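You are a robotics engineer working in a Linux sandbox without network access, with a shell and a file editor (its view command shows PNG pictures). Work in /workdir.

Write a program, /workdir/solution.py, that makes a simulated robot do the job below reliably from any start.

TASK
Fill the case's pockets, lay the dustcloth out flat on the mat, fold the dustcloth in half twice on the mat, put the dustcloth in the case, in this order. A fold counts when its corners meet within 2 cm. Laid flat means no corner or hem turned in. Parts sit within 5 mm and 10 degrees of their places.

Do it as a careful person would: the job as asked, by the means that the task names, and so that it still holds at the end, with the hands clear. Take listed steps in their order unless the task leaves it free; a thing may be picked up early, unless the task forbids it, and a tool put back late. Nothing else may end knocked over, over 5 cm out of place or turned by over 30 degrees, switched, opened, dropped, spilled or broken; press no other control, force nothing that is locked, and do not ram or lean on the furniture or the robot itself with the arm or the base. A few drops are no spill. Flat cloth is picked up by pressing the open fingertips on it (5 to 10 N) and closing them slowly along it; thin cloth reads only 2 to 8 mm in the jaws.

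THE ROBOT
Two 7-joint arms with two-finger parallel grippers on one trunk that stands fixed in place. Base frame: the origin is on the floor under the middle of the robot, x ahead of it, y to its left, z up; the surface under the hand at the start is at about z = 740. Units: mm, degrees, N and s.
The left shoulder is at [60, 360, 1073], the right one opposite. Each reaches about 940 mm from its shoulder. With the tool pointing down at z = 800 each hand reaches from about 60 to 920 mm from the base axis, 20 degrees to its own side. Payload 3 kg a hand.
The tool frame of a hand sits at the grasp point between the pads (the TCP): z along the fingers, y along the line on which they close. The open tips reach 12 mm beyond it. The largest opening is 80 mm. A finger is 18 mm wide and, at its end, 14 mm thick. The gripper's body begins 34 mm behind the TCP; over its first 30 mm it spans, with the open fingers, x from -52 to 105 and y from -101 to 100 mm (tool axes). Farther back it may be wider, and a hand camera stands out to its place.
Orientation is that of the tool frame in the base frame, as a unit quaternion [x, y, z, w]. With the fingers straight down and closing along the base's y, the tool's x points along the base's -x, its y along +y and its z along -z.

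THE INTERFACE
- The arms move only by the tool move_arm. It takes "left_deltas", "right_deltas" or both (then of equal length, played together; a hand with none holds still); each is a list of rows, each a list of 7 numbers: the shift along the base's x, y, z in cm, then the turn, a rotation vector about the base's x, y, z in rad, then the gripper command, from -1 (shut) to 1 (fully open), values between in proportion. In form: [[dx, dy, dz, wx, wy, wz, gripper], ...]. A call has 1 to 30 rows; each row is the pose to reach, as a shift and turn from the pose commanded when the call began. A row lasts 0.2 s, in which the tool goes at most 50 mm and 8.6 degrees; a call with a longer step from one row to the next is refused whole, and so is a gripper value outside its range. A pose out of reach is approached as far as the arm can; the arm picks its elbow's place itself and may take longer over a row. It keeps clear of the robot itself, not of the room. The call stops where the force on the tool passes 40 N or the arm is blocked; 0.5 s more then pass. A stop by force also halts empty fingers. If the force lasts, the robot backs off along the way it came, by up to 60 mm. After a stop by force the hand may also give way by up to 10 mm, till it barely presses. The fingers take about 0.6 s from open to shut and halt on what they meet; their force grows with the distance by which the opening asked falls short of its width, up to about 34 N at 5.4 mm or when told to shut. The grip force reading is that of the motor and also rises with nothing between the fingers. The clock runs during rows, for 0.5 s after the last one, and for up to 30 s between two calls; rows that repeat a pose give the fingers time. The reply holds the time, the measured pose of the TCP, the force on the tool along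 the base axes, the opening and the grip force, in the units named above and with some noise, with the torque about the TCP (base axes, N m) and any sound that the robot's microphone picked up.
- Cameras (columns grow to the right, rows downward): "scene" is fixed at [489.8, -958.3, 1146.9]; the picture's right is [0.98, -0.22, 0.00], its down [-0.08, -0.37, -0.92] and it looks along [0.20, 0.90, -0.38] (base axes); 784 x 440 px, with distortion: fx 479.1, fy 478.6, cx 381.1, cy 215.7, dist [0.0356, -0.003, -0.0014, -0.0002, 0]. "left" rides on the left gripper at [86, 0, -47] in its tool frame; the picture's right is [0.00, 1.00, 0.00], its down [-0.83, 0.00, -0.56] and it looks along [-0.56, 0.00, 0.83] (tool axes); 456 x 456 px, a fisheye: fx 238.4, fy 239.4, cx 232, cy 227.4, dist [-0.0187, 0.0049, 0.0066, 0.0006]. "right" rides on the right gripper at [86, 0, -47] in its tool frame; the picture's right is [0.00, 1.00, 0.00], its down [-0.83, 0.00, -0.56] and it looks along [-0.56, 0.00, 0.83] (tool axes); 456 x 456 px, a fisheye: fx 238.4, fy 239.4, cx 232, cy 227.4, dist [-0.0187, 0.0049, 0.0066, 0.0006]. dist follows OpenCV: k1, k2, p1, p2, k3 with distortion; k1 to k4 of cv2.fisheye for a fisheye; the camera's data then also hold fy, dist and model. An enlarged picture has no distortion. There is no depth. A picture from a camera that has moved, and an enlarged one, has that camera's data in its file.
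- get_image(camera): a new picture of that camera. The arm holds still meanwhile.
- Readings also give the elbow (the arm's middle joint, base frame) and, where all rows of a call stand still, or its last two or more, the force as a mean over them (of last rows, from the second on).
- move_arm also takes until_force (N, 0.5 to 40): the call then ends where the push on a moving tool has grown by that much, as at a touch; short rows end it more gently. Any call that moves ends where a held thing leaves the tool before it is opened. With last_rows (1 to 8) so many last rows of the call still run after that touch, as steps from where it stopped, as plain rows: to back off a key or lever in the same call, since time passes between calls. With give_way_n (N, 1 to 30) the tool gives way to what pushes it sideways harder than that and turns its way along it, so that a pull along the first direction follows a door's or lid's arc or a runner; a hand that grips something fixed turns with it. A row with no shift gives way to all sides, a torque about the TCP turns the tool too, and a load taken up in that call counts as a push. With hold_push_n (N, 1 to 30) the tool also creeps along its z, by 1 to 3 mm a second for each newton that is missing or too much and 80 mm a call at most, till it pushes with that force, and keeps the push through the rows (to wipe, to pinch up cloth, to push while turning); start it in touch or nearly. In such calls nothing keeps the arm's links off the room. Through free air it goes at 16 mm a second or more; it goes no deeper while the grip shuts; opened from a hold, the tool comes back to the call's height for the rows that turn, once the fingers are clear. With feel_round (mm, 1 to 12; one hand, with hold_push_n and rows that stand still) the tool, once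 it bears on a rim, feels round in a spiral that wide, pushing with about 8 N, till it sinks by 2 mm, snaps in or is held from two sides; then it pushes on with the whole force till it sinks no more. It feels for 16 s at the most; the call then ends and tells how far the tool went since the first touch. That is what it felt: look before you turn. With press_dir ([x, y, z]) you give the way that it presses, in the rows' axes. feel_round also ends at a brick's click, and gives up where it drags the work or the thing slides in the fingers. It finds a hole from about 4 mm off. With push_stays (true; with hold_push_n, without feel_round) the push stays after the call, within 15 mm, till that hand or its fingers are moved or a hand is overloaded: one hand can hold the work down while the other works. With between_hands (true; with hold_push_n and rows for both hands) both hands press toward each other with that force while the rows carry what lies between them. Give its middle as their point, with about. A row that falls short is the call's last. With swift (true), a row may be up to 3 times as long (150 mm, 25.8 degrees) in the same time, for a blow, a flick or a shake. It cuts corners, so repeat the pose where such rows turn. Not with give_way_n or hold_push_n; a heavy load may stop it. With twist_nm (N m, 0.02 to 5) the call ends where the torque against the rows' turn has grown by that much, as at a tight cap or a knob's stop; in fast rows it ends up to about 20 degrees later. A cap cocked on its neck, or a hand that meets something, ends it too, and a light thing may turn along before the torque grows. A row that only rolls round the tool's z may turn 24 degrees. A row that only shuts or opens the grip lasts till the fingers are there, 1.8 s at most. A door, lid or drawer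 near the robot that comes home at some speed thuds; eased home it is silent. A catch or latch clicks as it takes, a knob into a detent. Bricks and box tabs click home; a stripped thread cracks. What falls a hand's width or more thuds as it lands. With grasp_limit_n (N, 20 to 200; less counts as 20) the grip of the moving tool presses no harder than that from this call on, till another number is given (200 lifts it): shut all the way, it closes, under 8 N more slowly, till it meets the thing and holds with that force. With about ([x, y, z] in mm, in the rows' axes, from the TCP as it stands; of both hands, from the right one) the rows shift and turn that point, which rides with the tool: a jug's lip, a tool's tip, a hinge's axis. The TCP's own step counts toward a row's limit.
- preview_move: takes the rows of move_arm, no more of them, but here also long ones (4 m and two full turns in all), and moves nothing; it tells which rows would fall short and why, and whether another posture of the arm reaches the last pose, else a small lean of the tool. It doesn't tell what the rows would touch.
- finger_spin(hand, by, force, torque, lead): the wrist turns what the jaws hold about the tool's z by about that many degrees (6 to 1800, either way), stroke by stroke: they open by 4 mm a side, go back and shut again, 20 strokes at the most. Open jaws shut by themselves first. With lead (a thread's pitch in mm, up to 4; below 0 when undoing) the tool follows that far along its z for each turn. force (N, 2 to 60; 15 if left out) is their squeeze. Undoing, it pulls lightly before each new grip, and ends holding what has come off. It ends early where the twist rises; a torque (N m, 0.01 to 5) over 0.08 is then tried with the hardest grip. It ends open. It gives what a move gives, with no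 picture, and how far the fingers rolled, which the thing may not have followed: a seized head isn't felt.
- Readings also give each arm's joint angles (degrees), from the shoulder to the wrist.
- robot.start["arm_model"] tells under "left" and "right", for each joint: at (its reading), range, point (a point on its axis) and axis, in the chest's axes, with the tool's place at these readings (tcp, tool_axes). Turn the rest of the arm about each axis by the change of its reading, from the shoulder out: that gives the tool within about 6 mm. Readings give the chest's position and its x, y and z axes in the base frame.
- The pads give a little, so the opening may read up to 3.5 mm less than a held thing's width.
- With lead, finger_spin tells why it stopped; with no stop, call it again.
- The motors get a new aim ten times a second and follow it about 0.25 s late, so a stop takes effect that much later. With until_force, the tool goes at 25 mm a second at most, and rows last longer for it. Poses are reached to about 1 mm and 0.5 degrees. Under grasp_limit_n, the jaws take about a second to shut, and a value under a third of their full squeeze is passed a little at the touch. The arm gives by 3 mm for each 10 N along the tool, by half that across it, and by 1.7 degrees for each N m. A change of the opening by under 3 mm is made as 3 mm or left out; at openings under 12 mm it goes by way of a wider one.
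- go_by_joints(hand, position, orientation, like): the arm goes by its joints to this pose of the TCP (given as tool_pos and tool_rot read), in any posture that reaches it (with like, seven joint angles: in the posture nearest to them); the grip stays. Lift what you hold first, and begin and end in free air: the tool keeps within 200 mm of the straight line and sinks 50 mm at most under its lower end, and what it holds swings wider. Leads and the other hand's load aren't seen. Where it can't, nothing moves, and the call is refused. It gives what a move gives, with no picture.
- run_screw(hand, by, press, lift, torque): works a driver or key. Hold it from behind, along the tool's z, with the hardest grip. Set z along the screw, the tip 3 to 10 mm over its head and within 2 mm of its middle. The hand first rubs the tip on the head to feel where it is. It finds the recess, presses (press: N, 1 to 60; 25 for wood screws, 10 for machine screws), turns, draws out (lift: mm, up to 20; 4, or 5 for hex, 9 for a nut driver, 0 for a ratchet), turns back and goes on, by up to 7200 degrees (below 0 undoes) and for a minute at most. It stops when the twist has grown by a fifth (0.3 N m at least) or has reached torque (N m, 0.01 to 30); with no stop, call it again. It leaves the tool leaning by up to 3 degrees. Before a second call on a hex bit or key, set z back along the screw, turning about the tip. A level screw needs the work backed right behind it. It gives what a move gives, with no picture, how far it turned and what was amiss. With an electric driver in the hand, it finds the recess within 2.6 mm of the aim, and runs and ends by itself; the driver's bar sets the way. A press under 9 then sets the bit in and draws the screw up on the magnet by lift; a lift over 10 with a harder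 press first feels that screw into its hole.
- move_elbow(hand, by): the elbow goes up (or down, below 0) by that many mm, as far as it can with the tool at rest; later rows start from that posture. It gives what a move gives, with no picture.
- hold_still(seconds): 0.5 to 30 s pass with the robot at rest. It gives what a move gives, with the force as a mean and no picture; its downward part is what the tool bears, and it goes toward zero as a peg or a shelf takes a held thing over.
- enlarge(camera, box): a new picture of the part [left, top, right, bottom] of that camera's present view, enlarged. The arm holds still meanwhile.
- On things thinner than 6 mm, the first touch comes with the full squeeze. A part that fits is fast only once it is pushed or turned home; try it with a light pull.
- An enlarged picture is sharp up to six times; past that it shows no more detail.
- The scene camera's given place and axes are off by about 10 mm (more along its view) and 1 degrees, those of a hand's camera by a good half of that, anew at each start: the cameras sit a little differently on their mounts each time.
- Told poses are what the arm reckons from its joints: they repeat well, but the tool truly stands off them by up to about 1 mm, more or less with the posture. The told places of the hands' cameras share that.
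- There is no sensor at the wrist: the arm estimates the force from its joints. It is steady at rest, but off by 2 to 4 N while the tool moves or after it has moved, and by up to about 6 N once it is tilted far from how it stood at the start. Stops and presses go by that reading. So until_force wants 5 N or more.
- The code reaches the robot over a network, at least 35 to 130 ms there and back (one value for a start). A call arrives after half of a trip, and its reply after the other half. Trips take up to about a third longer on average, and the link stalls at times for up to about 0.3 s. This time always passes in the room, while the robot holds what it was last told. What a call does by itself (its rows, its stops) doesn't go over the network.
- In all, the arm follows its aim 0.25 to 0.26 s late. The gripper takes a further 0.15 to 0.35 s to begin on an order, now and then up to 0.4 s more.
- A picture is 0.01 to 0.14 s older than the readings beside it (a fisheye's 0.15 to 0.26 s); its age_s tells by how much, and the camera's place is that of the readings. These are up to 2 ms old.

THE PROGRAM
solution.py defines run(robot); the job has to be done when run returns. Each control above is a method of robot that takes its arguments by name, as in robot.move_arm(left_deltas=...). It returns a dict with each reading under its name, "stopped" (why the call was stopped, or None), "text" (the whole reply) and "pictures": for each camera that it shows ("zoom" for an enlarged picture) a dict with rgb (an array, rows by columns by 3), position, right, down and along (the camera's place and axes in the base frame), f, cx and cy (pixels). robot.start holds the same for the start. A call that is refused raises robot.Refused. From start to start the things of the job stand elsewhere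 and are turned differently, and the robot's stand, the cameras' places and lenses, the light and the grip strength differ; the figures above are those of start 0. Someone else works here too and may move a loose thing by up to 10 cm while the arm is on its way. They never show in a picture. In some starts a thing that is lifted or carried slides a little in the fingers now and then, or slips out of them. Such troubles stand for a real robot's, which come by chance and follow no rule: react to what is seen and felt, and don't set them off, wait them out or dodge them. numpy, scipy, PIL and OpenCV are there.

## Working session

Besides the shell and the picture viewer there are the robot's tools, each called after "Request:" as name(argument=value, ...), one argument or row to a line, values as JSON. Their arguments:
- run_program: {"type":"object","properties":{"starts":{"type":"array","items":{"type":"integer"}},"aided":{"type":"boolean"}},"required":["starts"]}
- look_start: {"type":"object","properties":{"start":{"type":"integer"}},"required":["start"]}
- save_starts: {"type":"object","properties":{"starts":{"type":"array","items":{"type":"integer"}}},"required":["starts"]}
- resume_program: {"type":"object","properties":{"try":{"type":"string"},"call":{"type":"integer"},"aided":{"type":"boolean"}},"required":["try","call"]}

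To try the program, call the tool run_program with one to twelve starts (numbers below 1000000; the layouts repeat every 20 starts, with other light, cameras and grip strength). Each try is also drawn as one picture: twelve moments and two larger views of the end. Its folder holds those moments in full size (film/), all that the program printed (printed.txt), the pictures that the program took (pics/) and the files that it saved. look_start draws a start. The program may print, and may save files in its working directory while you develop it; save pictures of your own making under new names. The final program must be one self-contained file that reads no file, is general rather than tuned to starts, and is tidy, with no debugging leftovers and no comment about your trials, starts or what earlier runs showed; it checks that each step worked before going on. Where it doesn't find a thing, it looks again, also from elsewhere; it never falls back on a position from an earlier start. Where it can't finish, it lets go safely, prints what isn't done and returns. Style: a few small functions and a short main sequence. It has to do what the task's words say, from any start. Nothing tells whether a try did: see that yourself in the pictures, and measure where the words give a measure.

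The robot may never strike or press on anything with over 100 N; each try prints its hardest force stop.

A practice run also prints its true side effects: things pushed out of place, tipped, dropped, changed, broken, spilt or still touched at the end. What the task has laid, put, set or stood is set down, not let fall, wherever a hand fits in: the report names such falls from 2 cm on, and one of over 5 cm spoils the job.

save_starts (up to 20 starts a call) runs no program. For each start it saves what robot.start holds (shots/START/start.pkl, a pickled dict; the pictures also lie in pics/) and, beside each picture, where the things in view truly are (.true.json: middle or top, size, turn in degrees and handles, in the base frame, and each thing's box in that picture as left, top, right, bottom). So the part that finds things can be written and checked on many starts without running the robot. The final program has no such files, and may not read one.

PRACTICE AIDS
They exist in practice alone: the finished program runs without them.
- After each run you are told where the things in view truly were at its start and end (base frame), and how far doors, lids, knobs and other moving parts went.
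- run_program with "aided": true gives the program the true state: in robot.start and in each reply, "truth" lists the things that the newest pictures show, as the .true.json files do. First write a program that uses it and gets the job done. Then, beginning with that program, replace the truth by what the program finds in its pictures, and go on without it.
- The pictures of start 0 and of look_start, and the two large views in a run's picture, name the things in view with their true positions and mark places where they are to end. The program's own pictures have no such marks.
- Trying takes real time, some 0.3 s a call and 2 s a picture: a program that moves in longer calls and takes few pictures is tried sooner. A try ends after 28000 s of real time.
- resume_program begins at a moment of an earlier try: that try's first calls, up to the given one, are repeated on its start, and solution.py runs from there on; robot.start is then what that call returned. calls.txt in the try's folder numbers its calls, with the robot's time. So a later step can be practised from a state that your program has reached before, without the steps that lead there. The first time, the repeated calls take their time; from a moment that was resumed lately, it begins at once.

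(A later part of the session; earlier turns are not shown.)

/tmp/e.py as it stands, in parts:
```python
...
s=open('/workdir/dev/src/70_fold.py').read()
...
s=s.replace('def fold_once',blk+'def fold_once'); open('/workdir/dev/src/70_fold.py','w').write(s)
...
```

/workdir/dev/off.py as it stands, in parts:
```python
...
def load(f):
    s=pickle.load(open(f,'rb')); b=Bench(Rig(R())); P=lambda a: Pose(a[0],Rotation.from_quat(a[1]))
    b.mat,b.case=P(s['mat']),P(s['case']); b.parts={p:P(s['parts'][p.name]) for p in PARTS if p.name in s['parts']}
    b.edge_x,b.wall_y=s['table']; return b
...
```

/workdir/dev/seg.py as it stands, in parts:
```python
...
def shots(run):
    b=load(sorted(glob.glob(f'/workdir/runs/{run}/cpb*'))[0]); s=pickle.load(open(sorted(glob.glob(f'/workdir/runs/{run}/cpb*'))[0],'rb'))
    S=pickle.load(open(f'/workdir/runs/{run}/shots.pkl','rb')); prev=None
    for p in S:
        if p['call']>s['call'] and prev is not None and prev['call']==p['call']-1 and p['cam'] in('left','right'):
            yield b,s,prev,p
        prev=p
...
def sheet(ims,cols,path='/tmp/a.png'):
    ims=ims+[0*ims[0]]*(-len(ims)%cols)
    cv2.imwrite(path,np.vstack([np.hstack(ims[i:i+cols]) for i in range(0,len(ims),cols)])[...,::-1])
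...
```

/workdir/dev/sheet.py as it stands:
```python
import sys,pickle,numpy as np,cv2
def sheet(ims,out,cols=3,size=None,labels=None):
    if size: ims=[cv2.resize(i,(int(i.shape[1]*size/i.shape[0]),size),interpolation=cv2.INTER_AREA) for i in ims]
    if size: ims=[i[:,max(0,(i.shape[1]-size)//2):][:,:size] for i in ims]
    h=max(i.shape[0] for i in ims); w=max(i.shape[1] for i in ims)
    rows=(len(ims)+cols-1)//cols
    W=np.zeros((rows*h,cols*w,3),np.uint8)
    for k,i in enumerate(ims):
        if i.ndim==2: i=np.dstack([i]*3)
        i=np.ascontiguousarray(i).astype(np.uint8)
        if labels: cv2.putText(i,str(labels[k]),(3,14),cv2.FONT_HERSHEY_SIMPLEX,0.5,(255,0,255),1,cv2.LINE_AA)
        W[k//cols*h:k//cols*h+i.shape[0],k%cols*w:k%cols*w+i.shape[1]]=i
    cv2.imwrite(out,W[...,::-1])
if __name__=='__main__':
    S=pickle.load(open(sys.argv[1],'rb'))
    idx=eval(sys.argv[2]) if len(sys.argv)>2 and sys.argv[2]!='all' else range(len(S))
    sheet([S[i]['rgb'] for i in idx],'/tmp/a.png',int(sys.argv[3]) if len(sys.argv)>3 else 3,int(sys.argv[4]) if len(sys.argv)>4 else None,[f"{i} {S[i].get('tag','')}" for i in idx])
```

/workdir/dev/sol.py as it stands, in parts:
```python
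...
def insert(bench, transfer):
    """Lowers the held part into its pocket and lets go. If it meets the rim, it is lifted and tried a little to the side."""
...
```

```bash
cd /workdir; cat dev/src/50_sight.py; cat dev/cs.py; cat dev/off.py; cat dev/foldchk.py | head -50
```

```text
# ---------------------------------------------------------------- seeing the cloth

SHORT_SIDE, LONG_SIDE, STRIPE_INSET = 293.0, 350.0, 6.0
cloth_yellow = tinted(46, 30, 0.11)


@dataclass(eq=False)
class Tip:
    """A point where the cloth's outline juts out, the direction in which it points, and how like a corner it looks."""
    at: np.ndarray
    way: float
    likeness: float


class Cloth:
    """The cloth as one picture shows it, taken as lying at the plan's level."""

    def __init__(self, view, plan, outline_px):
        self.view, self.plan = view, plan
        self.mask = cv2.fillPoly(np.zeros(plan.shape, np.uint8), [outline_px], 1)
        ring = plan.world(np.vstack([outline_px, outline_px[:1]]))
        run = vec(0, np.cumsum(norm(np.diff(ring, axis=0))))
        self.outline = np.transpose([np.interp(np.arange(0, run[-1], 2.0), run, axis) for axis in ring.T])
        self.area = self.mask.sum() * plan.cell ** 2
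        self.middle = plan.world(np.argwhere(self.mask).mean(0)[::-1])

    def covers(self, points):
        return self.plan.read(self.mask, points) > 0

    def farthest(self, way):
        return self.outline[np.argmax(self.outline @ heading(way))]

    @cached_property
    def stripes(self):
        """Where the plan shows the darker stripe that runs along the hems, from 0 to 1."""
        rgb = cv2.GaussianBlur(self.view.sample(self.plan.points) / self.view.grey, (0, 0), 0.7)
        pale = np.where(grown(rgb[..., 0] > 0, -3), rgb[..., 2] / np.maximum(rgb[..., 0], 1e-3), 0)
        return np.clip((cv2.morphologyEx(pale, cv2.MORPH_BLACKHAT, disc(4)) - 0.04) / 0.05, 0, 1) * self.mask

    @cached_property
    def hemmed(self):
        """For each point of the outline, how clearly the stripe shows beside it."""
        return self.plan.read(cv2.dilate(self.stripes, disc(9)), self.outline)

    @property
    def hems_show(self):
        return maximum_filter1d(self.hemmed, 6, mode="wrap").min() > 0.35

    @cached_property
    def tips(self):
        ahead, behind = (unit(np.roll(self.outline, step, 0) - self.outline) for step in (-18, 18))
        inward = unit(ahead + behind)
        sharpness = np.where(self.covers(self.outline + 6 * inward), (ahead * behind).sum(1), -1)
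        hemmed = np.min([np.mean([np.roll(self.hemmed, side * step) for step in range(6, 24)], 0) for side in (1, -1)], 0)
        sharpest = (sharpness == maximum_filter1d(sharpness, 21, mode="wrap")) & (sharpness > -0.8)
        return [Tip(self.outline[i], bearing(-inward[i]), hemmed[i] - abs(sharpness[i]) / 2) for i in np.flatnonzero(sharpest)]

    def hem_between(self, one, other):
        """The share of the way between two tips along which the hem's stripe can be followed, and that course."""
        along, steps = unit(other.at - one.at), np.arange(15, norm(other.at - one.at) - 15, 2.0)
        offsets = np.arange(-34.0, 35)
        band = one.at + steps[:, None, None] * along + offsets[:, None] * np.cross(UP, along)
        stripe = self.plan.read(self.stripes, band)
        totals = [np.where(np.abs(offsets) < 18, stripe[0], -np.inf)]
        for row in stripe[1:]:
            totals.append(row + maximum_filter1d(totals[-1], 3))
        course = [np.argmax(np.where(np.abs(offsets) < 18, totals[-1], -np.inf))]
        for total in totals[-2::-1]:
            course.append(np.argmax(np.where(np.abs(offsets - offsets[course[-1]]) < 2, total, -np.inf)))
        return totals[-1][course[0]] / len(steps), band[np.arange(len(steps)), course[::-1]]

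    def fit(self, size):
        """The pose of the rectangle of this size (along x, along y) that fits the outline best, and the widest gap."""
        def gaps(x, points):
            return (np.abs(Pose(self.middle + vec(x[:2], 0), turn(x[2])).inverse()(points)[:, :2]) - vec(size) / 2).max(1)

        best = min((least_squares(gaps, [0, 0, yaw], args=(self.outline[::3],), loss="soft_l1") for yaw in (0, -40, 40, 80)),
                   key=lambda fit: fit.cost).x
        pose = Pose(self.middle + vec(best[:2], 0), turn(wrap(best[2], 180)))
        return pose, np.abs(gaps(best, self.outline)).max()

    def corner(self, way):
        """The middle of the corner that points in a compass direction, and how broadly its tip is cut off."""
        depth = self.outline @ heading(way)
        tip = self.outline[depth > depth.max() - 4]
        return tip.mean(0), np.ptp(tip @ heading(way + 90)) - 8

    def stagger(self, way):
        """The shift from the uppermost layer's corner to the outline's corner that points in a compass direction."""
        corner, _ = self.corner(way)
        nearby, shift = self.outline[norm(self.outline - corner) < 35], np.zeros(3)
        depths, steps = np.arange(50.0), np.arange(20, 100, 2.0)
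        for along, inward in permutations(-heading(vec(way + 45, way - 45))):
            start = (nearby @ along).min() * along + (nearby @ inward).min() * inward
            across = depths[:, None, None] + np.linspace(-0.3, 0.3, 31)[:, None] * steps
            share = self.plan.read(self.stripes, start + steps[:, None] * along + across[..., None] * inward).mean(2).max(1)
            stripes = depths[(share == maximum_filter1d(share, 7)) & (share > 0.55)]
            shift -= (stripes.max(initial=STRIPE_INSET) - STRIPE_INSET) * inward
        say("stagger", shift)
        return shift


def out_of_sight(bench, view, plan, other_hand):
    """The part of a plan where other yellow things may show: the leaflet, the wall, the pockets and the other hand."""
    pockets = bench.case(block(135, 250, 95) + [107, 0, 0])
    hidden = (plan.points[..., 0] > bench.mat.at[0] + 205) | (plan.points[..., 1] > bench.wall_y)
    for points in pockets, other_hand.pose(hand_points(0)):
        hidden |= plan.footprint(view.cast(points, plan.origin[2]))
    return hidden


def find_cloth(bench, view, plan, other_hand):
    """The largest yellow patch, with those parts of it that the light has bleached; or None."""
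    red, shown = np.float32(view.sample(plan.points)[..., 0]), ~out_of_sight(bench, view, plan, other_hand)
    yellow = cloth_yellow(*view.colours(plan)) & shown
    if yellow.sum() * plan.cell ** 2 < 3000:
        return None
    on_table = shown & (red > 0) & (plan.points[..., 0] > bench.edge_x + 3)
    bright, dull = np.percentile(red[yellow], 90), np.percentile(vec(red[on_table & ~yellow], 0), 40)
    bleached = on_table & (red > max(0.8 * bright, 1.15 * dull)) & ~table_green(*view.colours(plan))
    patch = yellow & (red > 0.35 * bright) | bleached
    brighter_side = 2 * red > cv2.dilate(red, disc(4)) + cv2.erode(red, disc(4))
    found = blobs(grown(patch, -3) | patch & brighter_side, least=5000 / plan.cell ** 2)
    return Cloth(view, plan, max(found, key=cv2.contourArea)) if found else None


def see_cloth(bench, near):
    """Looks for the cloth from above with a free hand, first near the given point and then elsewhere."""
    rig, spots = bench.rig, [near] + [bench.mat.at + [-30, y, 0] for y in (0, 300, -330, 150, -150)]
    for _ in range(9):
        spot = vec(np.clip(spots.pop(0)[:2], [660, bench.case.at[1]], [770, bench.wall_y - 220]), bench.mat.at[2] + 1)
        hand = rig.left if has_cloth(rig.right) or (spot[1] > 140 and not has_cloth(rig.left)) else rig.right
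        other, plan = rig.other(hand), Plan(spot, 290, 380, 1.0)
        goals = {hand: hand.gazing(spot, 380, (0, 20, 0)), other: aside(other)}
        hover(rig, {hand: vec(goal[:6], FULL_OPENING) for hand, goal in goals.items() if not has_cloth(hand)})
        view = hand.look()
        cloth = find_cloth(bench, view, plan, other)
        if cloth and (has_cloth(other) or abs(cloth.middle[1] - spot[1]) < 110 or not spots or norm(cloth.middle - near) < 30):
            view = hand.look(surroundings(cloth.outline, 20))
            bench.cloth = find_cloth(bench, view, plan, other) or cloth
            say("cloth", bench.cloth.middle, round(bench.cloth.area / 1025), tcloth() and (tcloth()[0].astype(int).tolist(), tcloth()[1], tgaps()))
            return bench.cloth
        if cloth:
            near = cloth.middle
            spots.insert(0, near)
        if not spots:
            break
    raise Trouble("the dustcloth was not found")
# zoom shots after a call: cs.py run from cols size [to] [all]
import pickle,sys; sys.path.insert(0,'/workdir/dev')
from sheet import sheet
ims=[];lab=[]
for run in sys.argv[1].split(','):
    S=pickle.load(open(f'/workdir/runs/{run}/shots.pkl','rb'))
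    import glob
    lo=int(sys.argv[2]) if sys.argv[2]!='b' else int(glob.glob(f'/workdir/runs/{run}/cpb_*')[0].split('_')[-1][:-4])
    hi=int(sys.argv[5]) if len(sys.argv)>5 else 9999
    A=[s for s in S if lo<=s['call']<=hi and (len(sys.argv)>6 or s.get('model')!='fisheye')]
    ims+=[s['rgb'] for s in A]; lab+=[f"{run[-7:]} {s['call']}" for s in A]
sheet(ims[:49],'/tmp/a.png',int(sys.argv[3]),int(sys.argv[4]),lab)
import sys,pickle,glob; sys.path.insert(0,'/workdir/dev')
import sol; from sol import *
np.set_printoptions(suppress=True,precision=1,linewidth=200)
class R:
    Refused=Exception
    start={'chest position':[0,0,1073]}
def load(f):
    s=pickle.load(open(f,'rb')); b=Bench(Rig(R())); P=lambda a: Pose(a[0],Rotation.from_quat(a[1]))
    b.mat,b.case=P(s['mat']),P(s['case']); b.parts={p:P(s['parts'][p.name]) for p in PARTS if p.name in s['parts']}
    b.edge_x,b.wall_y=s['table']; return b
if __name__=='__main__':
    sol.stroke=lambda rig,paths: print('   ',[p and vec(p[0][:2],p[-1][:3],p[0][3:5]).round().tolist() for p in paths.values()])
    for st in (39,31,22,24):
        b=load(sorted(glob.glob(f'runs/146_start{st}/cpflat*'))[0]); print(st,b.mat.at,b.edge_x)
        for dx,dy,yaw in ((0,0,0),(-10,-5,3),(8,5,-3)):
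            pose=Pose(flat_place(b).at+[dx-10,dy,0],turn(yaw))
            goal=Pose(vec(b.edge_x-7+SHORT_SIDE/2,b.mat.at[1]+10*far_hand(b).side,0),turn(0))
            slide_flat(b,pose,Pose(goal.at+0.1*(goal.at-pose.at),goal.rot))
from seg import *
for run in sys.argv[1:]:
    if not glob.glob(f'/workdir/runs/{run}/cpstrip*'): continue
    base=None; seenp=0
    for b,s,a,p in shots(run):
        t=[t for t in p['truth'] or [] if t['name']=='dustcloth']
        if not t: continue
        key=np.array(t[0]['own_corners']); lo=t[0]['lies_open']; side=far_hand(b).side
        if lo>0.95 and key[:,0].min()<535 and key[:,2].min()>725:
            v,plan,c=seen(b,s,p); pose,gap=c.fit((293,350))
            k=key[np.argsort(key[:,0])]; true=vec(k[:2,1].mean(),k[2:,1].mean())
            old=vec(pose([-134,0,0])[1],pose([136,0,0])[1])
            new=vec([np.mean(sides_at(c,x)) for x in (b.edge_x+18,pose.at[0]+120)])
            print(run,p['call'],'edge old',(old-true).round(1),'new',(new-true).round(1))
        if 0.47<lo<0.56 and key[:,0].min()<530 and key[:,0].max()>790 and np.ptp(key[:,1])<40:
            v,plan,c=seen(b,s,p); base=c.corner(-45*side)[0]; seenp=0
            print(run,p['call'],'strip corner',base.round(),key[np.argsort(key[:,0])].astype(int).tolist())
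        if base is not None and lo<0.3 and key[:,0].min()>770 and np.ptp(key[:,1])<40:
            v,plan,c=seen(b,s,p); pose,gap=c.fit(PACKET_SIZE); way=pose.yaw-45*side
            print(run,p['call'],'  packet c-base',(c.corner(way)[0]-base).round()[:2],'lag',c.stagger(way).round()[:2],key.astype(int).tolist())
```

```bash
cd /workdir; cat dev/src/10_core.py; sed -n 20,40p runs/149_start122/calls.txt | cut -c1-250; tail -8 runs/149_start122/log.txt | cut -c1-400
```

```text
"""Fill the kit case's pockets, spread the dustcloth, fold it twice and stow it in the case.

Lengths are in mm and angles in degrees, in the robot's base frame. A hand's attitude is (facing, lean, roll):
the compass direction of its camera side, how far the fingers lean that way, and their sideways lean.
"""
from contextlib import suppress
from dataclasses import dataclass
from functools import cached_property
from itertools import combinations, permutations, product

import cv2
import numpy as np
from scipy.ndimage import maximum_filter1d
from scipy.optimize import least_squares
from scipy.spatial.transform import Rotation

UP = np.array([0.0, 0.0, 1.0])
LENS = np.array([86.0, 0.0, -47.0])
CAMERA_AXES = np.array([[0, 1, 0], [-0.8275, 0, -0.5615], [-0.5615, 0, 0.8275]])
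GAZE = np.array([-0.37, 0.0, 0.93])
FULL_OPENING = 80.0
NO_LOAD = np.zeros((0, 3))


class Trouble(Exception):
    """A step has failed in a way that the program cannot mend."""


class Mishap(Exception):
    """Something has slipped or was not where it seemed, so that the step has to be taken up anew."""


class Slip(Mishap):
    """A held thing has left the fingers."""


# ---------------------------------------------------------------- geometry

def vec(*parts):
    return np.hstack(parts).astype(float)


def norm(v):
    return np.linalg.norm(v, axis=-1)


def unit(v):
    return v / np.maximum(norm(v), 1e-9)[..., None]


def heading(angle):
    return np.stack([np.cos(np.radians(angle)), np.sin(np.radians(angle)), np.zeros_like(angle)], -1)


def bearing(v):
    return np.degrees(np.arctan2(v[..., 1], v[..., 0]))


def wrap(angle, period=360):
    return (angle + period / 2) % period - period / 2


def turn(yaw, pitch=0.0, roll=0.0):
    return Rotation.from_euler("ZYX", [yaw, pitch, roll], degrees=True)


def tool_turn(attitude):
    return Rotation.from_euler("ZXY", [attitude[0], attitude[2], -attitude[1]], degrees=True) * turn(0, 0, 180)


def attitude_of(rot):
    facing, roll, pitch = (rot * turn(0, 0, 180)).as_euler("ZXY", degrees=True)
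    return vec(facing, -pitch, roll)


def tipped(attitude, angle, way):
    """The attitude with the fingers swung by an angle toward a compass direction."""
    return attitude_of(Rotation.from_rotvec(np.radians(angle) * heading(way - 90.0)) * tool_turn(attitude))


def raised(waypoint, height):
    return waypoint + vec(0, 0, height, 0, 0, 0, 0)


def lattice(xs, ys, zs):
    return np.stack(np.meshgrid(xs, ys, zs, indexing="ij"), -1).reshape(-1, 3).astype(float)


def disc(radius):
    return cv2.getStructuringElement(cv2.MORPH_ELLIPSE, (2 * radius + 1, 2 * radius + 1))


def filled_hull(shape, px):
    hull = cv2.convexHull(np.round(np.clip(px, -1e4, 1e4) * 16).astype(np.int32))
    return cv2.fillConvexPoly(np.zeros(shape[:2], np.uint8), hull, 1, shift=4) > 0


def grown(mask, radius):
    """The mask widened by so many pixels, or narrowed if below zero."""
    return (cv2.dilate if radius > 0 else cv2.erode)(mask.astype(np.uint8), disc(abs(int(radius)))) > 0


def block(x, y, z):
    """The corners of a box of this size that stands on the origin."""
    return lattice([-x / 2, x / 2], [-y / 2, y / 2], [0, z])


def rings(*levels, sides=36):
    """Points on circles about the z axis, each given as (radius, height)."""
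    return np.vstack([radius * heading(np.arange(sides) * 360 / sides) + z * UP for radius, z in levels])


@dataclass
class Pose:
    at: np.ndarray
    rot: Rotation

    def __call__(self, points):
        return np.asarray(points) @ self.rot.as_matrix().T + self.at

    def __mul__(self, other):
        return Pose(self(other.at), self.rot * other.rot)

    def inverse(self):
        return Pose(-self.rot.inv().apply(self.at), self.rot.inv())

    @property
    def yaw(self):
        return bearing(self.rot.apply([1, 0, 0]))


class Plan:
    """A level raster about a point, for pictures and heights as seen from straight above."""

    def __init__(self, centre, half_x, half_y, cell):
        self.origin, self.cell = vec(centre[0] + half_x, centre[1] + half_y, centre[2]), cell
        self.shape = int(2 * half_x / cell), int(2 * half_y / cell)

    def world(self, px):
        px = np.asarray(px, float)
        return self.origin - self.cell * np.stack([px[..., 1], px[..., 0], 0 * px[..., 0]], -1)

    def pixels(self, points):
        return (self.origin - np.asarray(points))[..., 1::-1] / self.cell

    @cached_property
    def points(self):
        return self.world(np.dstack(np.indices(self.shape)[::-1]))

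    def read(self, raster, points):
        px = np.clip(np.round(self.pixels(points)).astype(int), 0, np.array(self.shape[::-1]) - 1)
        return raster[px[..., 1], px[..., 0]]

    def footprint(self, points):
        return filled_hull(self.shape, self.pixels(points))


# ---------------------------------------------------------------- cameras

class View:
    """A picture with its camera; mount is the camera's true offset (shift, rotation vector) from its told place."""

    def __init__(self, picture, mount, grey=(1, 1, 1)):
        self.rgb, self.grey = np.ascontiguousarray(picture["rgb"]), np.float32(grey)
        self.focal = vec(picture["f"], picture.get("fy", picture["f"]))
        self.centre = vec(picture["cx"], picture["cy"])
        self.dist = np.array(picture["dist"], float) if picture.get("model") == "fisheye" else None
        axes = np.array([picture["right"], picture["down"], picture["along"]], float).T
        self.told = Pose(vec(picture["position"]), Rotation.from_matrix(axes))
        self.remount(mount)

    def remount(self, mount):
        pose = self.told * Pose(mount[:3], Rotation.from_rotvec(mount[3:]))
        self.at, self.axes = pose.at, pose.rot.as_matrix()

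    def pixels(self, points):
        seen = (np.asarray(points, float) - self.at) @ self.axes
        across, depth = seen[..., :2], seen[..., 2]
        if self.dist is None:
            return across / np.maximum(depth, 1e-3)[..., None] * self.focal + self.centre
        angle = np.minimum(np.arctan2(norm(across), depth), 1.4)
        radius = angle * np.polyval(vec(self.dist[::-1], 1), angle ** 2)
        return unit(across) * radius[..., None] * self.focal + self.centre

    def own_rays(self, px):
        flat = ((np.asarray(px, float) - self.centre) / self.focal).reshape(-1, 1, 2)
        if self.dist is not None:
            flat = cv2.fisheye.undistortPoints(flat, np.eye(3), self.dist)
        return unit(np.c_[flat.reshape(-1, 2), np.ones(len(flat))])

    def rays(self, px):
        return self.own_rays(px) @ self.axes.T

    def on_level(self, px, z):
        rays = self.rays(px)
        return self.at + rays * ((z - self.at[2]) / np.minimum(rays[:, 2:], -1e-3))

    def cast(self, points, z):
        """Where the points seem to lie on a level."""
        return self.at + (points - self.at) * ((z - self.at[2]) / np.minimum(points[:, 2:] - self.at[2], -30))

    def sample(self, points, image=None):
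        px = self.pixels(points).astype(np.float32)
        return cv2.remap(self.rgb if image is None else image, px[..., 0], px[..., 1], cv2.INTER_LINEAR)

    def colours(self, plan=None, blur=0.8):
        """White-balanced hue, saturation and brightness (the median being 1) of the picture or of its plan."""
        rgb = cv2.GaussianBlur(np.minimum(self.rgb / self.grey, 255 / self.grey.max()), (0, 0), blur)
        hue, saturation, value = cv2.split(cv2.cvtColor(self.sample(plan.points, rgb) if plan else rgb, cv2.COLOR_RGB2HSV))
        return hue, saturation, value / np.median(value[value > 0])

    def clear(self, points):
        """Which points are in the picture and not behind the camera's own hand, if that is open."""
        ray = unit((np.asarray(points, float) - self.at) @ self.axes)
        px = self.pixels(points)
        down = np.degrees(np.arctan2(ray[..., 1], ray[..., 2]))
        inside = np.all((px > 2) & (px < vec(self.rgb.shape[1::-1]) - 3), -1)
        return inside & (ray[..., 2] > 0.57) & ((down < 9) | ((down < 31) & (np.abs(ray[..., 0]) < 0.23)))


def fit_mount(views, plan):
    """The camera offset that makes rays to the same features meet best, or None if too few features match."""
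    sift, found = cv2.SIFT_create(contrastThreshold=0.015, enable_precise_upscale=True), []
    for view in views:
        grey = cv2.cvtColor(view.sample(plan.points), cv2.COLOR_RGB2GRAY)
        keys, codes = sift.detectAndCompute(grey, cv2.erode(view.clear(plan.points).astype(np.uint8), disc(4)))
        if len(keys) > 1:
            places = plan.world([key.pt for key in keys])
            found.append((view, view.own_rays(view.pixels(places)), places, codes))
    pairs = []
    for i, (one, rays, places, codes) in enumerate(found):
        for other, other_rays, other_places, other_codes in found[:i]:
            same = [(a.queryIdx, a.trainIdx) for a, b in cv2.BFMatcher().knnMatch(codes, other_codes, k=2)
                    if a.distance < 0.75 * b.distance and norm(places[a.queryIdx] - other_places[a.trainIdx]) < 60]
            if same:
                pairs.append((one, rays[np.array(same)[:, 0]], other, other_rays[np.array(same)[:, 1]]))

    def gaps(mount):
        for view in views:
            view.remount(mount)
        normals = [np.cross(a @ one.axes.T, b @ other.axes.T) for one, a, other, b in pairs]
        return vec(*[n @ (pair[0].at - pair[2].at) / np.maximum(norm(n), 0.02) for n, pair in zip(normals, pairs)],
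                   mount / [20, 20, 20, 0.04, 0.04, 0.04])

    mount = np.zeros(6)
    for scale in (3, 1, 0.4):
        mount = least_squares(gaps, mount, loss="cauchy", f_scale=scale, x_scale=[1, 1, 1, .005, .005, .005]).x
    return mount if np.sum(np.abs(gaps(mount)) < 1) > 60 else None


# ---------------------------------------------------------------- arms

class Hand:
    """One arm with its gripper and camera. A waypoint is (x, y, z, facing, lean, roll, opening)."""

    def __init__(self, rig, name, side):
        self.rig, self.name, self.side = rig, name, side
        self.shoulder = vec(rig.readings["chest position"]) + [60, 360 * side, 0]
        self.opening, self.mount, self.grey = FULL_OPENING, np.zeros(6), np.ones(3)

    def reading(self, what):
        return np.array(self.rig.readings[f"{self.name}_{what}"], float)

    @property
    def pose(self):
        return Pose(self.reading("tool_pos"), Rotation.from_quat(self.reading("tool_rot")))

    @property
    def here(self):
        return self.waypoint(self.pose.at, attitude_of(self.pose.rot))

    def wrist_middle(self, at):
        """The facing at which the last joint is in the middle of its range."""
        return bearing(vec(at) - self.shoulder) + 135 * self.side

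    def waypoint(self, at, attitude, opening=None):
        middle = self.wrist_middle(at)
        return vec(at, middle + wrap(attitude[0] - middle), attitude[1:], self.opening if opening is None else opening)

    def overreach(self, at, attitude):
        """By how much the wrist would be farther from the shoulder than a nearly straight arm allows."""
        along = tool_turn(attitude).apply(UP)
        flange = at - 207 * along - self.shoulder
        return np.hypot(flange @ along, norm(np.cross(flange, along)) - 88) - 700

    def wrist_bend(self, at, attitude):
        """By how much the fingers would point below the forearm's line, with the elbow up. Near zero the wrist may flip over."""
        along = tool_turn(attitude).apply(UP)
        flange = at - 207 * along - self.shoulder
        lean = np.arctan2(along[:2] @ unit(flange[:2]), -along[2])
        out, up = norm(flange[:2]) - 88 * np.cos(lean), flange[2] - 88 * np.sin(lean)
        span = np.hypot(out, up)
        return 78 - np.degrees(lean - np.arctan2(up, out) + np.arccos(min((span ** 2 + 393 ** 2 - 327 ** 2) / (2 * 393 * span), 1)))

    def reaches(self, at, attitude, slack=0, may_flip=True):
        """Only the right wrist may come near to flipping: a flip swings the elbow out, and the left one has the wall there."""
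        least_bend = -25 if may_flip and self.side < 0 else -2
        return (self.overreach(at, attitude) < slack and self.wrist_bend(at, attitude) > least_bend
                and abs(wrap(attitude[0] - self.wrist_middle(at))) < 155)

    def drawn_in(self, waypoint):
        """The waypoint, brought level toward the shoulder if it lies beyond the arm's length."""
        for _ in range(3):
            excess = max(self.overreach(waypoint[:3], waypoint[3:6]) - 18, 0)
            waypoint = vec(waypoint[:2] - excess * unit(waypoint[:2] - self.shoulder[:2]), waypoint[2:])
        return waypoint

    def is_at(self, waypoint):
        askew = (tool_turn(waypoint[3:6]) * self.pose.rot.inv()).magnitude()
        return norm(self.pose.at - waypoint[:3]) < 8 and np.degrees(askew) < 3

    def toward(self, at=None, attitude=None, opening=None):
        here = self.here
        return self.waypoint(here[:3] if at is None else at, here[3:6] if attitude is None else attitude, opening)

    def go(self, at=None, attitude=None, opening=None, **options):
        return self.rig.move({self: [self.toward(at, attitude, opening)]}, **options)

    def untwist(self):
        """Lifts the hand and turns its flipped wrist back into the usual posture."""
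        with suppress(Mishap):
            self.go(vec(self.pose.at[:2], max(self.pose.at[2], 950)))
        goal = vec(620, 200 * self.side, 1050)
        way = bearing(goal - self.shoulder)
        self.rig.attempt("go_by_joints", hand=self.name, position=goal.tolist(), like=[way, 10, 0, 115, 0, 55, -45 + 60 * self.side],
                         orientation=tool_turn((way + 75 * self.side, 0, 0)).as_quat().tolist())

    def mend_posture(self):
        """Undoes a flip of the wrist, and brings the elbow back up if it has wandered toward the wall or the joints' limits."""
        twist, bend = self.reading("joint angles")[4:6]
        if abs(twist) > 110 and bend < 10:
            say("untwist", self.name, self.pose.at, self.reading("joint angles"))
            self.untwist()
            say("untwist", self.name, self.pose.at, self.reading("joint angles"))
        sideways = unit(np.cross(UP, self.pose(-207 * UP) - self.shoulder))
        if abs((self.reading("elbow") - self.shoulder) @ sideways) > 60:
            self.rig.attempt("move_elbow", hand=self.name, by=200)
            say("elbow", self.name, (self.reading("elbow") - self.shoulder) @ sideways, self.reading("joint angles"))

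    def gazing(self, target, distance, attitude):
        """The waypoint from which the camera sees the target well clear of the fingers."""
        return self.waypoint(target - tool_turn(attitude).apply(LENS + distance * GAZE), attitude)

    def look(self, around=None):
        """A picture from the hand at rest: the whole view, or the part that holds the given points, enlarged."""
        if not self.rig.rested:
            self.rig.rest(0.5)
        if around is None:
            picture = self.rig.robot.get_image(camera=self.name)["pictures"][self.name]
        else:
            lens = self.rig.robot.start["pictures"][self.name]
            axes = self.pose.rot * Rotation.from_matrix(CAMERA_AXES.T)
            px = View({**lens, "position": self.pose(LENS), **dict(zip(("right", "down", "along"), axes.as_matrix().T))},
                      self.mount).pixels(around)
            side = min(lens["rgb"].shape[:2])
            half = np.clip(np.ptp(px, axis=0).max() / 2, 40, side / 2)
            middle = np.clip((px.min(0) + px.max(0)) / 2, half, side - half)
            box = [int(edge) for edge in vec(middle - half, middle + half)]
            picture = self.rig.robot.enlarge(camera=self.name, box=box)["pictures"]["zoom"]
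        return View(picture, self.mount, self.grey)


class Rig:
    """The robot with its latest readings."""

    def __init__(self, robot):
        self.robot, self.readings, self.rested = robot, robot.start, False
        self.left, self.right = Hand(self, "left", 1), Hand(self, "right", -1)
        self.hands = self.left, self.right

    def other(self, hand):
        return self.left if hand is self.right else self.right

    def rest(self, seconds):
        self.readings, self.rested = self.robot.hold_still(seconds=seconds), True

    def attempt(self, control, **arguments):
        """Makes a move that the robot is free to refuse."""
        with suppress(self.robot.Refused):
            self.readings, self.rested = getattr(self.robot, control)(**arguments), False

    def play(self, rows, **options):
        """Runs the hands through their waypoints, one a row; tells whether they got through without the touch asked for."""
        deltas = {}
        for hand, points in rows.items():
            pose = hand.pose
            deltas[hand.name + "_deltas"] = [
                vec((p[:3] - pose.at) / 10, (tool_turn(p[3:6]) * pose.rot.inv()).as_rotvec(),
                    np.clip(2 * p[6] / FULL_OPENING - 1, -1, 1)).tolist() for p in points]
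            hand.opening = points[-1][6]
        try:
            self.readings, self.rested = self.robot.move_arm(**deltas, **options), False
        except self.robot.Refused as refusal:
            raise Mishap(refusal) from refusal
        stop = self.readings["stopped"]
        if stop and "left the tool" in stop:
            raise Slip(stop)
        if stop and ("its limit" in stop or not options.keys() & {"until_force", "feel_round"}):
            raise Mishap(stop)
        return not stop

    def move(self, paths, speed=40.0, spin=6.5, **options):
        """Moves the hands together along paths with equally many waypoints, at speed mm and spin degrees a row."""
        corners = np.array([[hand.here, *path] for hand, path in paths.items()]).swapaxes(0, 1)
        rows = []
        for start, end in zip(corners, corners[1:]):
            way = end - start
            swing = np.hypot(np.abs(way[:, 3]) + np.abs(way[:, 5]), way[:, 4])
            count = int(np.ceil(max(norm(way[:, :3]).max() / speed, swing.max() / spin, 1)))
            rows += [[hand.drawn_in(w) for hand, w in zip(paths, start + way * k / count)] for k in range(1, count + 1)]
        for chunk in np.array_split(np.array(rows), -(-len(rows) // 30)):
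            if not self.play(dict(zip(paths, chunk.swapaxes(0, 1))), **options):
                return False
            if not all(map(Hand.is_at, paths, chunk[-1])):
                self.play(dict(zip(paths, chunk[-1][:, None])), **options)
            if not all(map(Hand.is_at, paths, chunk[-1])):
                raise Mishap("a pose was out of reach")
        return True
20 22.2 s get_image
21 22.2 s get_image
22 25.0 s move_arm
23 26.1 s hold_still
24 26.2 s get_image
25 26.3 s get_image
26 28.8 s move_arm
27 29.9 s hold_still
28 30.0 s get_image
29 30.1 s get_image
30 32.1 s move_arm
31 36.0 s move_arm
   [stop] 30 stopped in row 6 (right hand): the force on the tool passed its limit  [-0.9, -1.4, 0.0] [-0.8, -1.3, 2.0] [717.1, -119.6, 947.1] [326.1, 180.1, 1130.0] [27.0, 66.9, 28.9, 35.1, -30.8, 78.7, -124.9] [774.2, -732.4, 948.3] [324.0, -522.9, 1173.8] [-36.1, 58.0, 16.9, 49.2, -13.7, 69.9, -191.7]
real 29 cpu 2
```

```bash
cd /workdir; cat dev/seg.py; cat > dev/pk.py <<'E'
import pickle,sys; sys.path.insert(0,'/workdir/dev')
from sheet import sheet
ims=[];lab=[]
for run,calls in (('138',(330,343)),('123',(348,362)),('125',(382,395)),('133',(485,498)),('133',(711,724)),('139',(332,345)),('128',(728,741)),('136',(465,478))):
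    S=pickle.load(open(f'/workdir/runs/149_start{run}/shots.pkl','rb'))
    for c in calls:
        A=[s for s in S if s['call']<=c and s.get('model')!='fisheye']
        ims.append(A[-1]['rgb']); lab.append(f"{run} {A[-1]['call']}")
sheet(ims,'/tmp/a.png',4,440,lab)
E
python3 dev/pk.py; ls runs/149_start122; grep -a "" runs/149_start122/printed.txt | tail -20 | cut -c1-400
```

```text
import sys,pickle,glob; sys.path.insert(0,'/workdir/dev')
from off import *
def shots(run):
    b=load(sorted(glob.glob(f'/workdir/runs/{run}/cpb*'))[0]); s=pickle.load(open(sorted(glob.glob(f'/workdir/runs/{run}/cpb*'))[0],'rb'))
    S=pickle.load(open(f'/workdir/runs/{run}/shots.pkl','rb')); prev=None
    for p in S:
        if p['call']>s['call'] and prev is not None and prev['call']==p['call']-1 and p['cam'] in('left','right'):
            yield b,s,prev,p
        prev=p
def seen(b,s,p,spot=None):
    b.rig.readings=p['read']; hand=getattr(b.rig,p['cam']); v=View(p,p['mount'],s['hands'][p['cam']][1])
    g=hand.pose(LENS+380*GAZE); plan=Plan(vec(g[:2],743),290,380,1.0)
    return v,plan,sol.find_cloth(b,v,plan,b.rig.other(hand))
def draw(v,c,label,size=400):
    im=v.rgb.copy()
    if c: cv2.polylines(im,[v.pixels(c.outline).round().astype(np.int32)],True,(255,0,0),1)
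    im=cv2.resize(im,(size,size)); cv2.putText(im,label,(4,14),0,0.5,(255,0,255),1); return im
def sheet(ims,cols,path='/tmp/a.png'):
    ims=ims+[0*ims[0]]*(-len(ims)%cols)
    cv2.imwrite(path,np.vstack([np.hstack(ims[i:i+cols]) for i in range(0,len(ims),cols)])[...,::-1])
if __name__=='__main__':
    ims=[]; want=set(map(int,sys.argv[2].split(',')))
    for b,s,a,p in shots(sys.argv[1]):
        if p['call'] in want:
            for q in a,p:
                v,plan,c=seen(b,s,q); ims.append(draw(v,c,f"{q['call']} {c and round(c.area/1025)}"))
    sheet(ims,4)
calls.txt
film
film.png
log.txt
pics
printed.txt
shots.pkl
solution.py
Not done: the pockets are not filled and the dustcloth is not stowed (stopped in row 6 (right hand): the force on the tool passed its limit at 40 N (the readings are from after the stop); the commanded pose is now the measured one).
```

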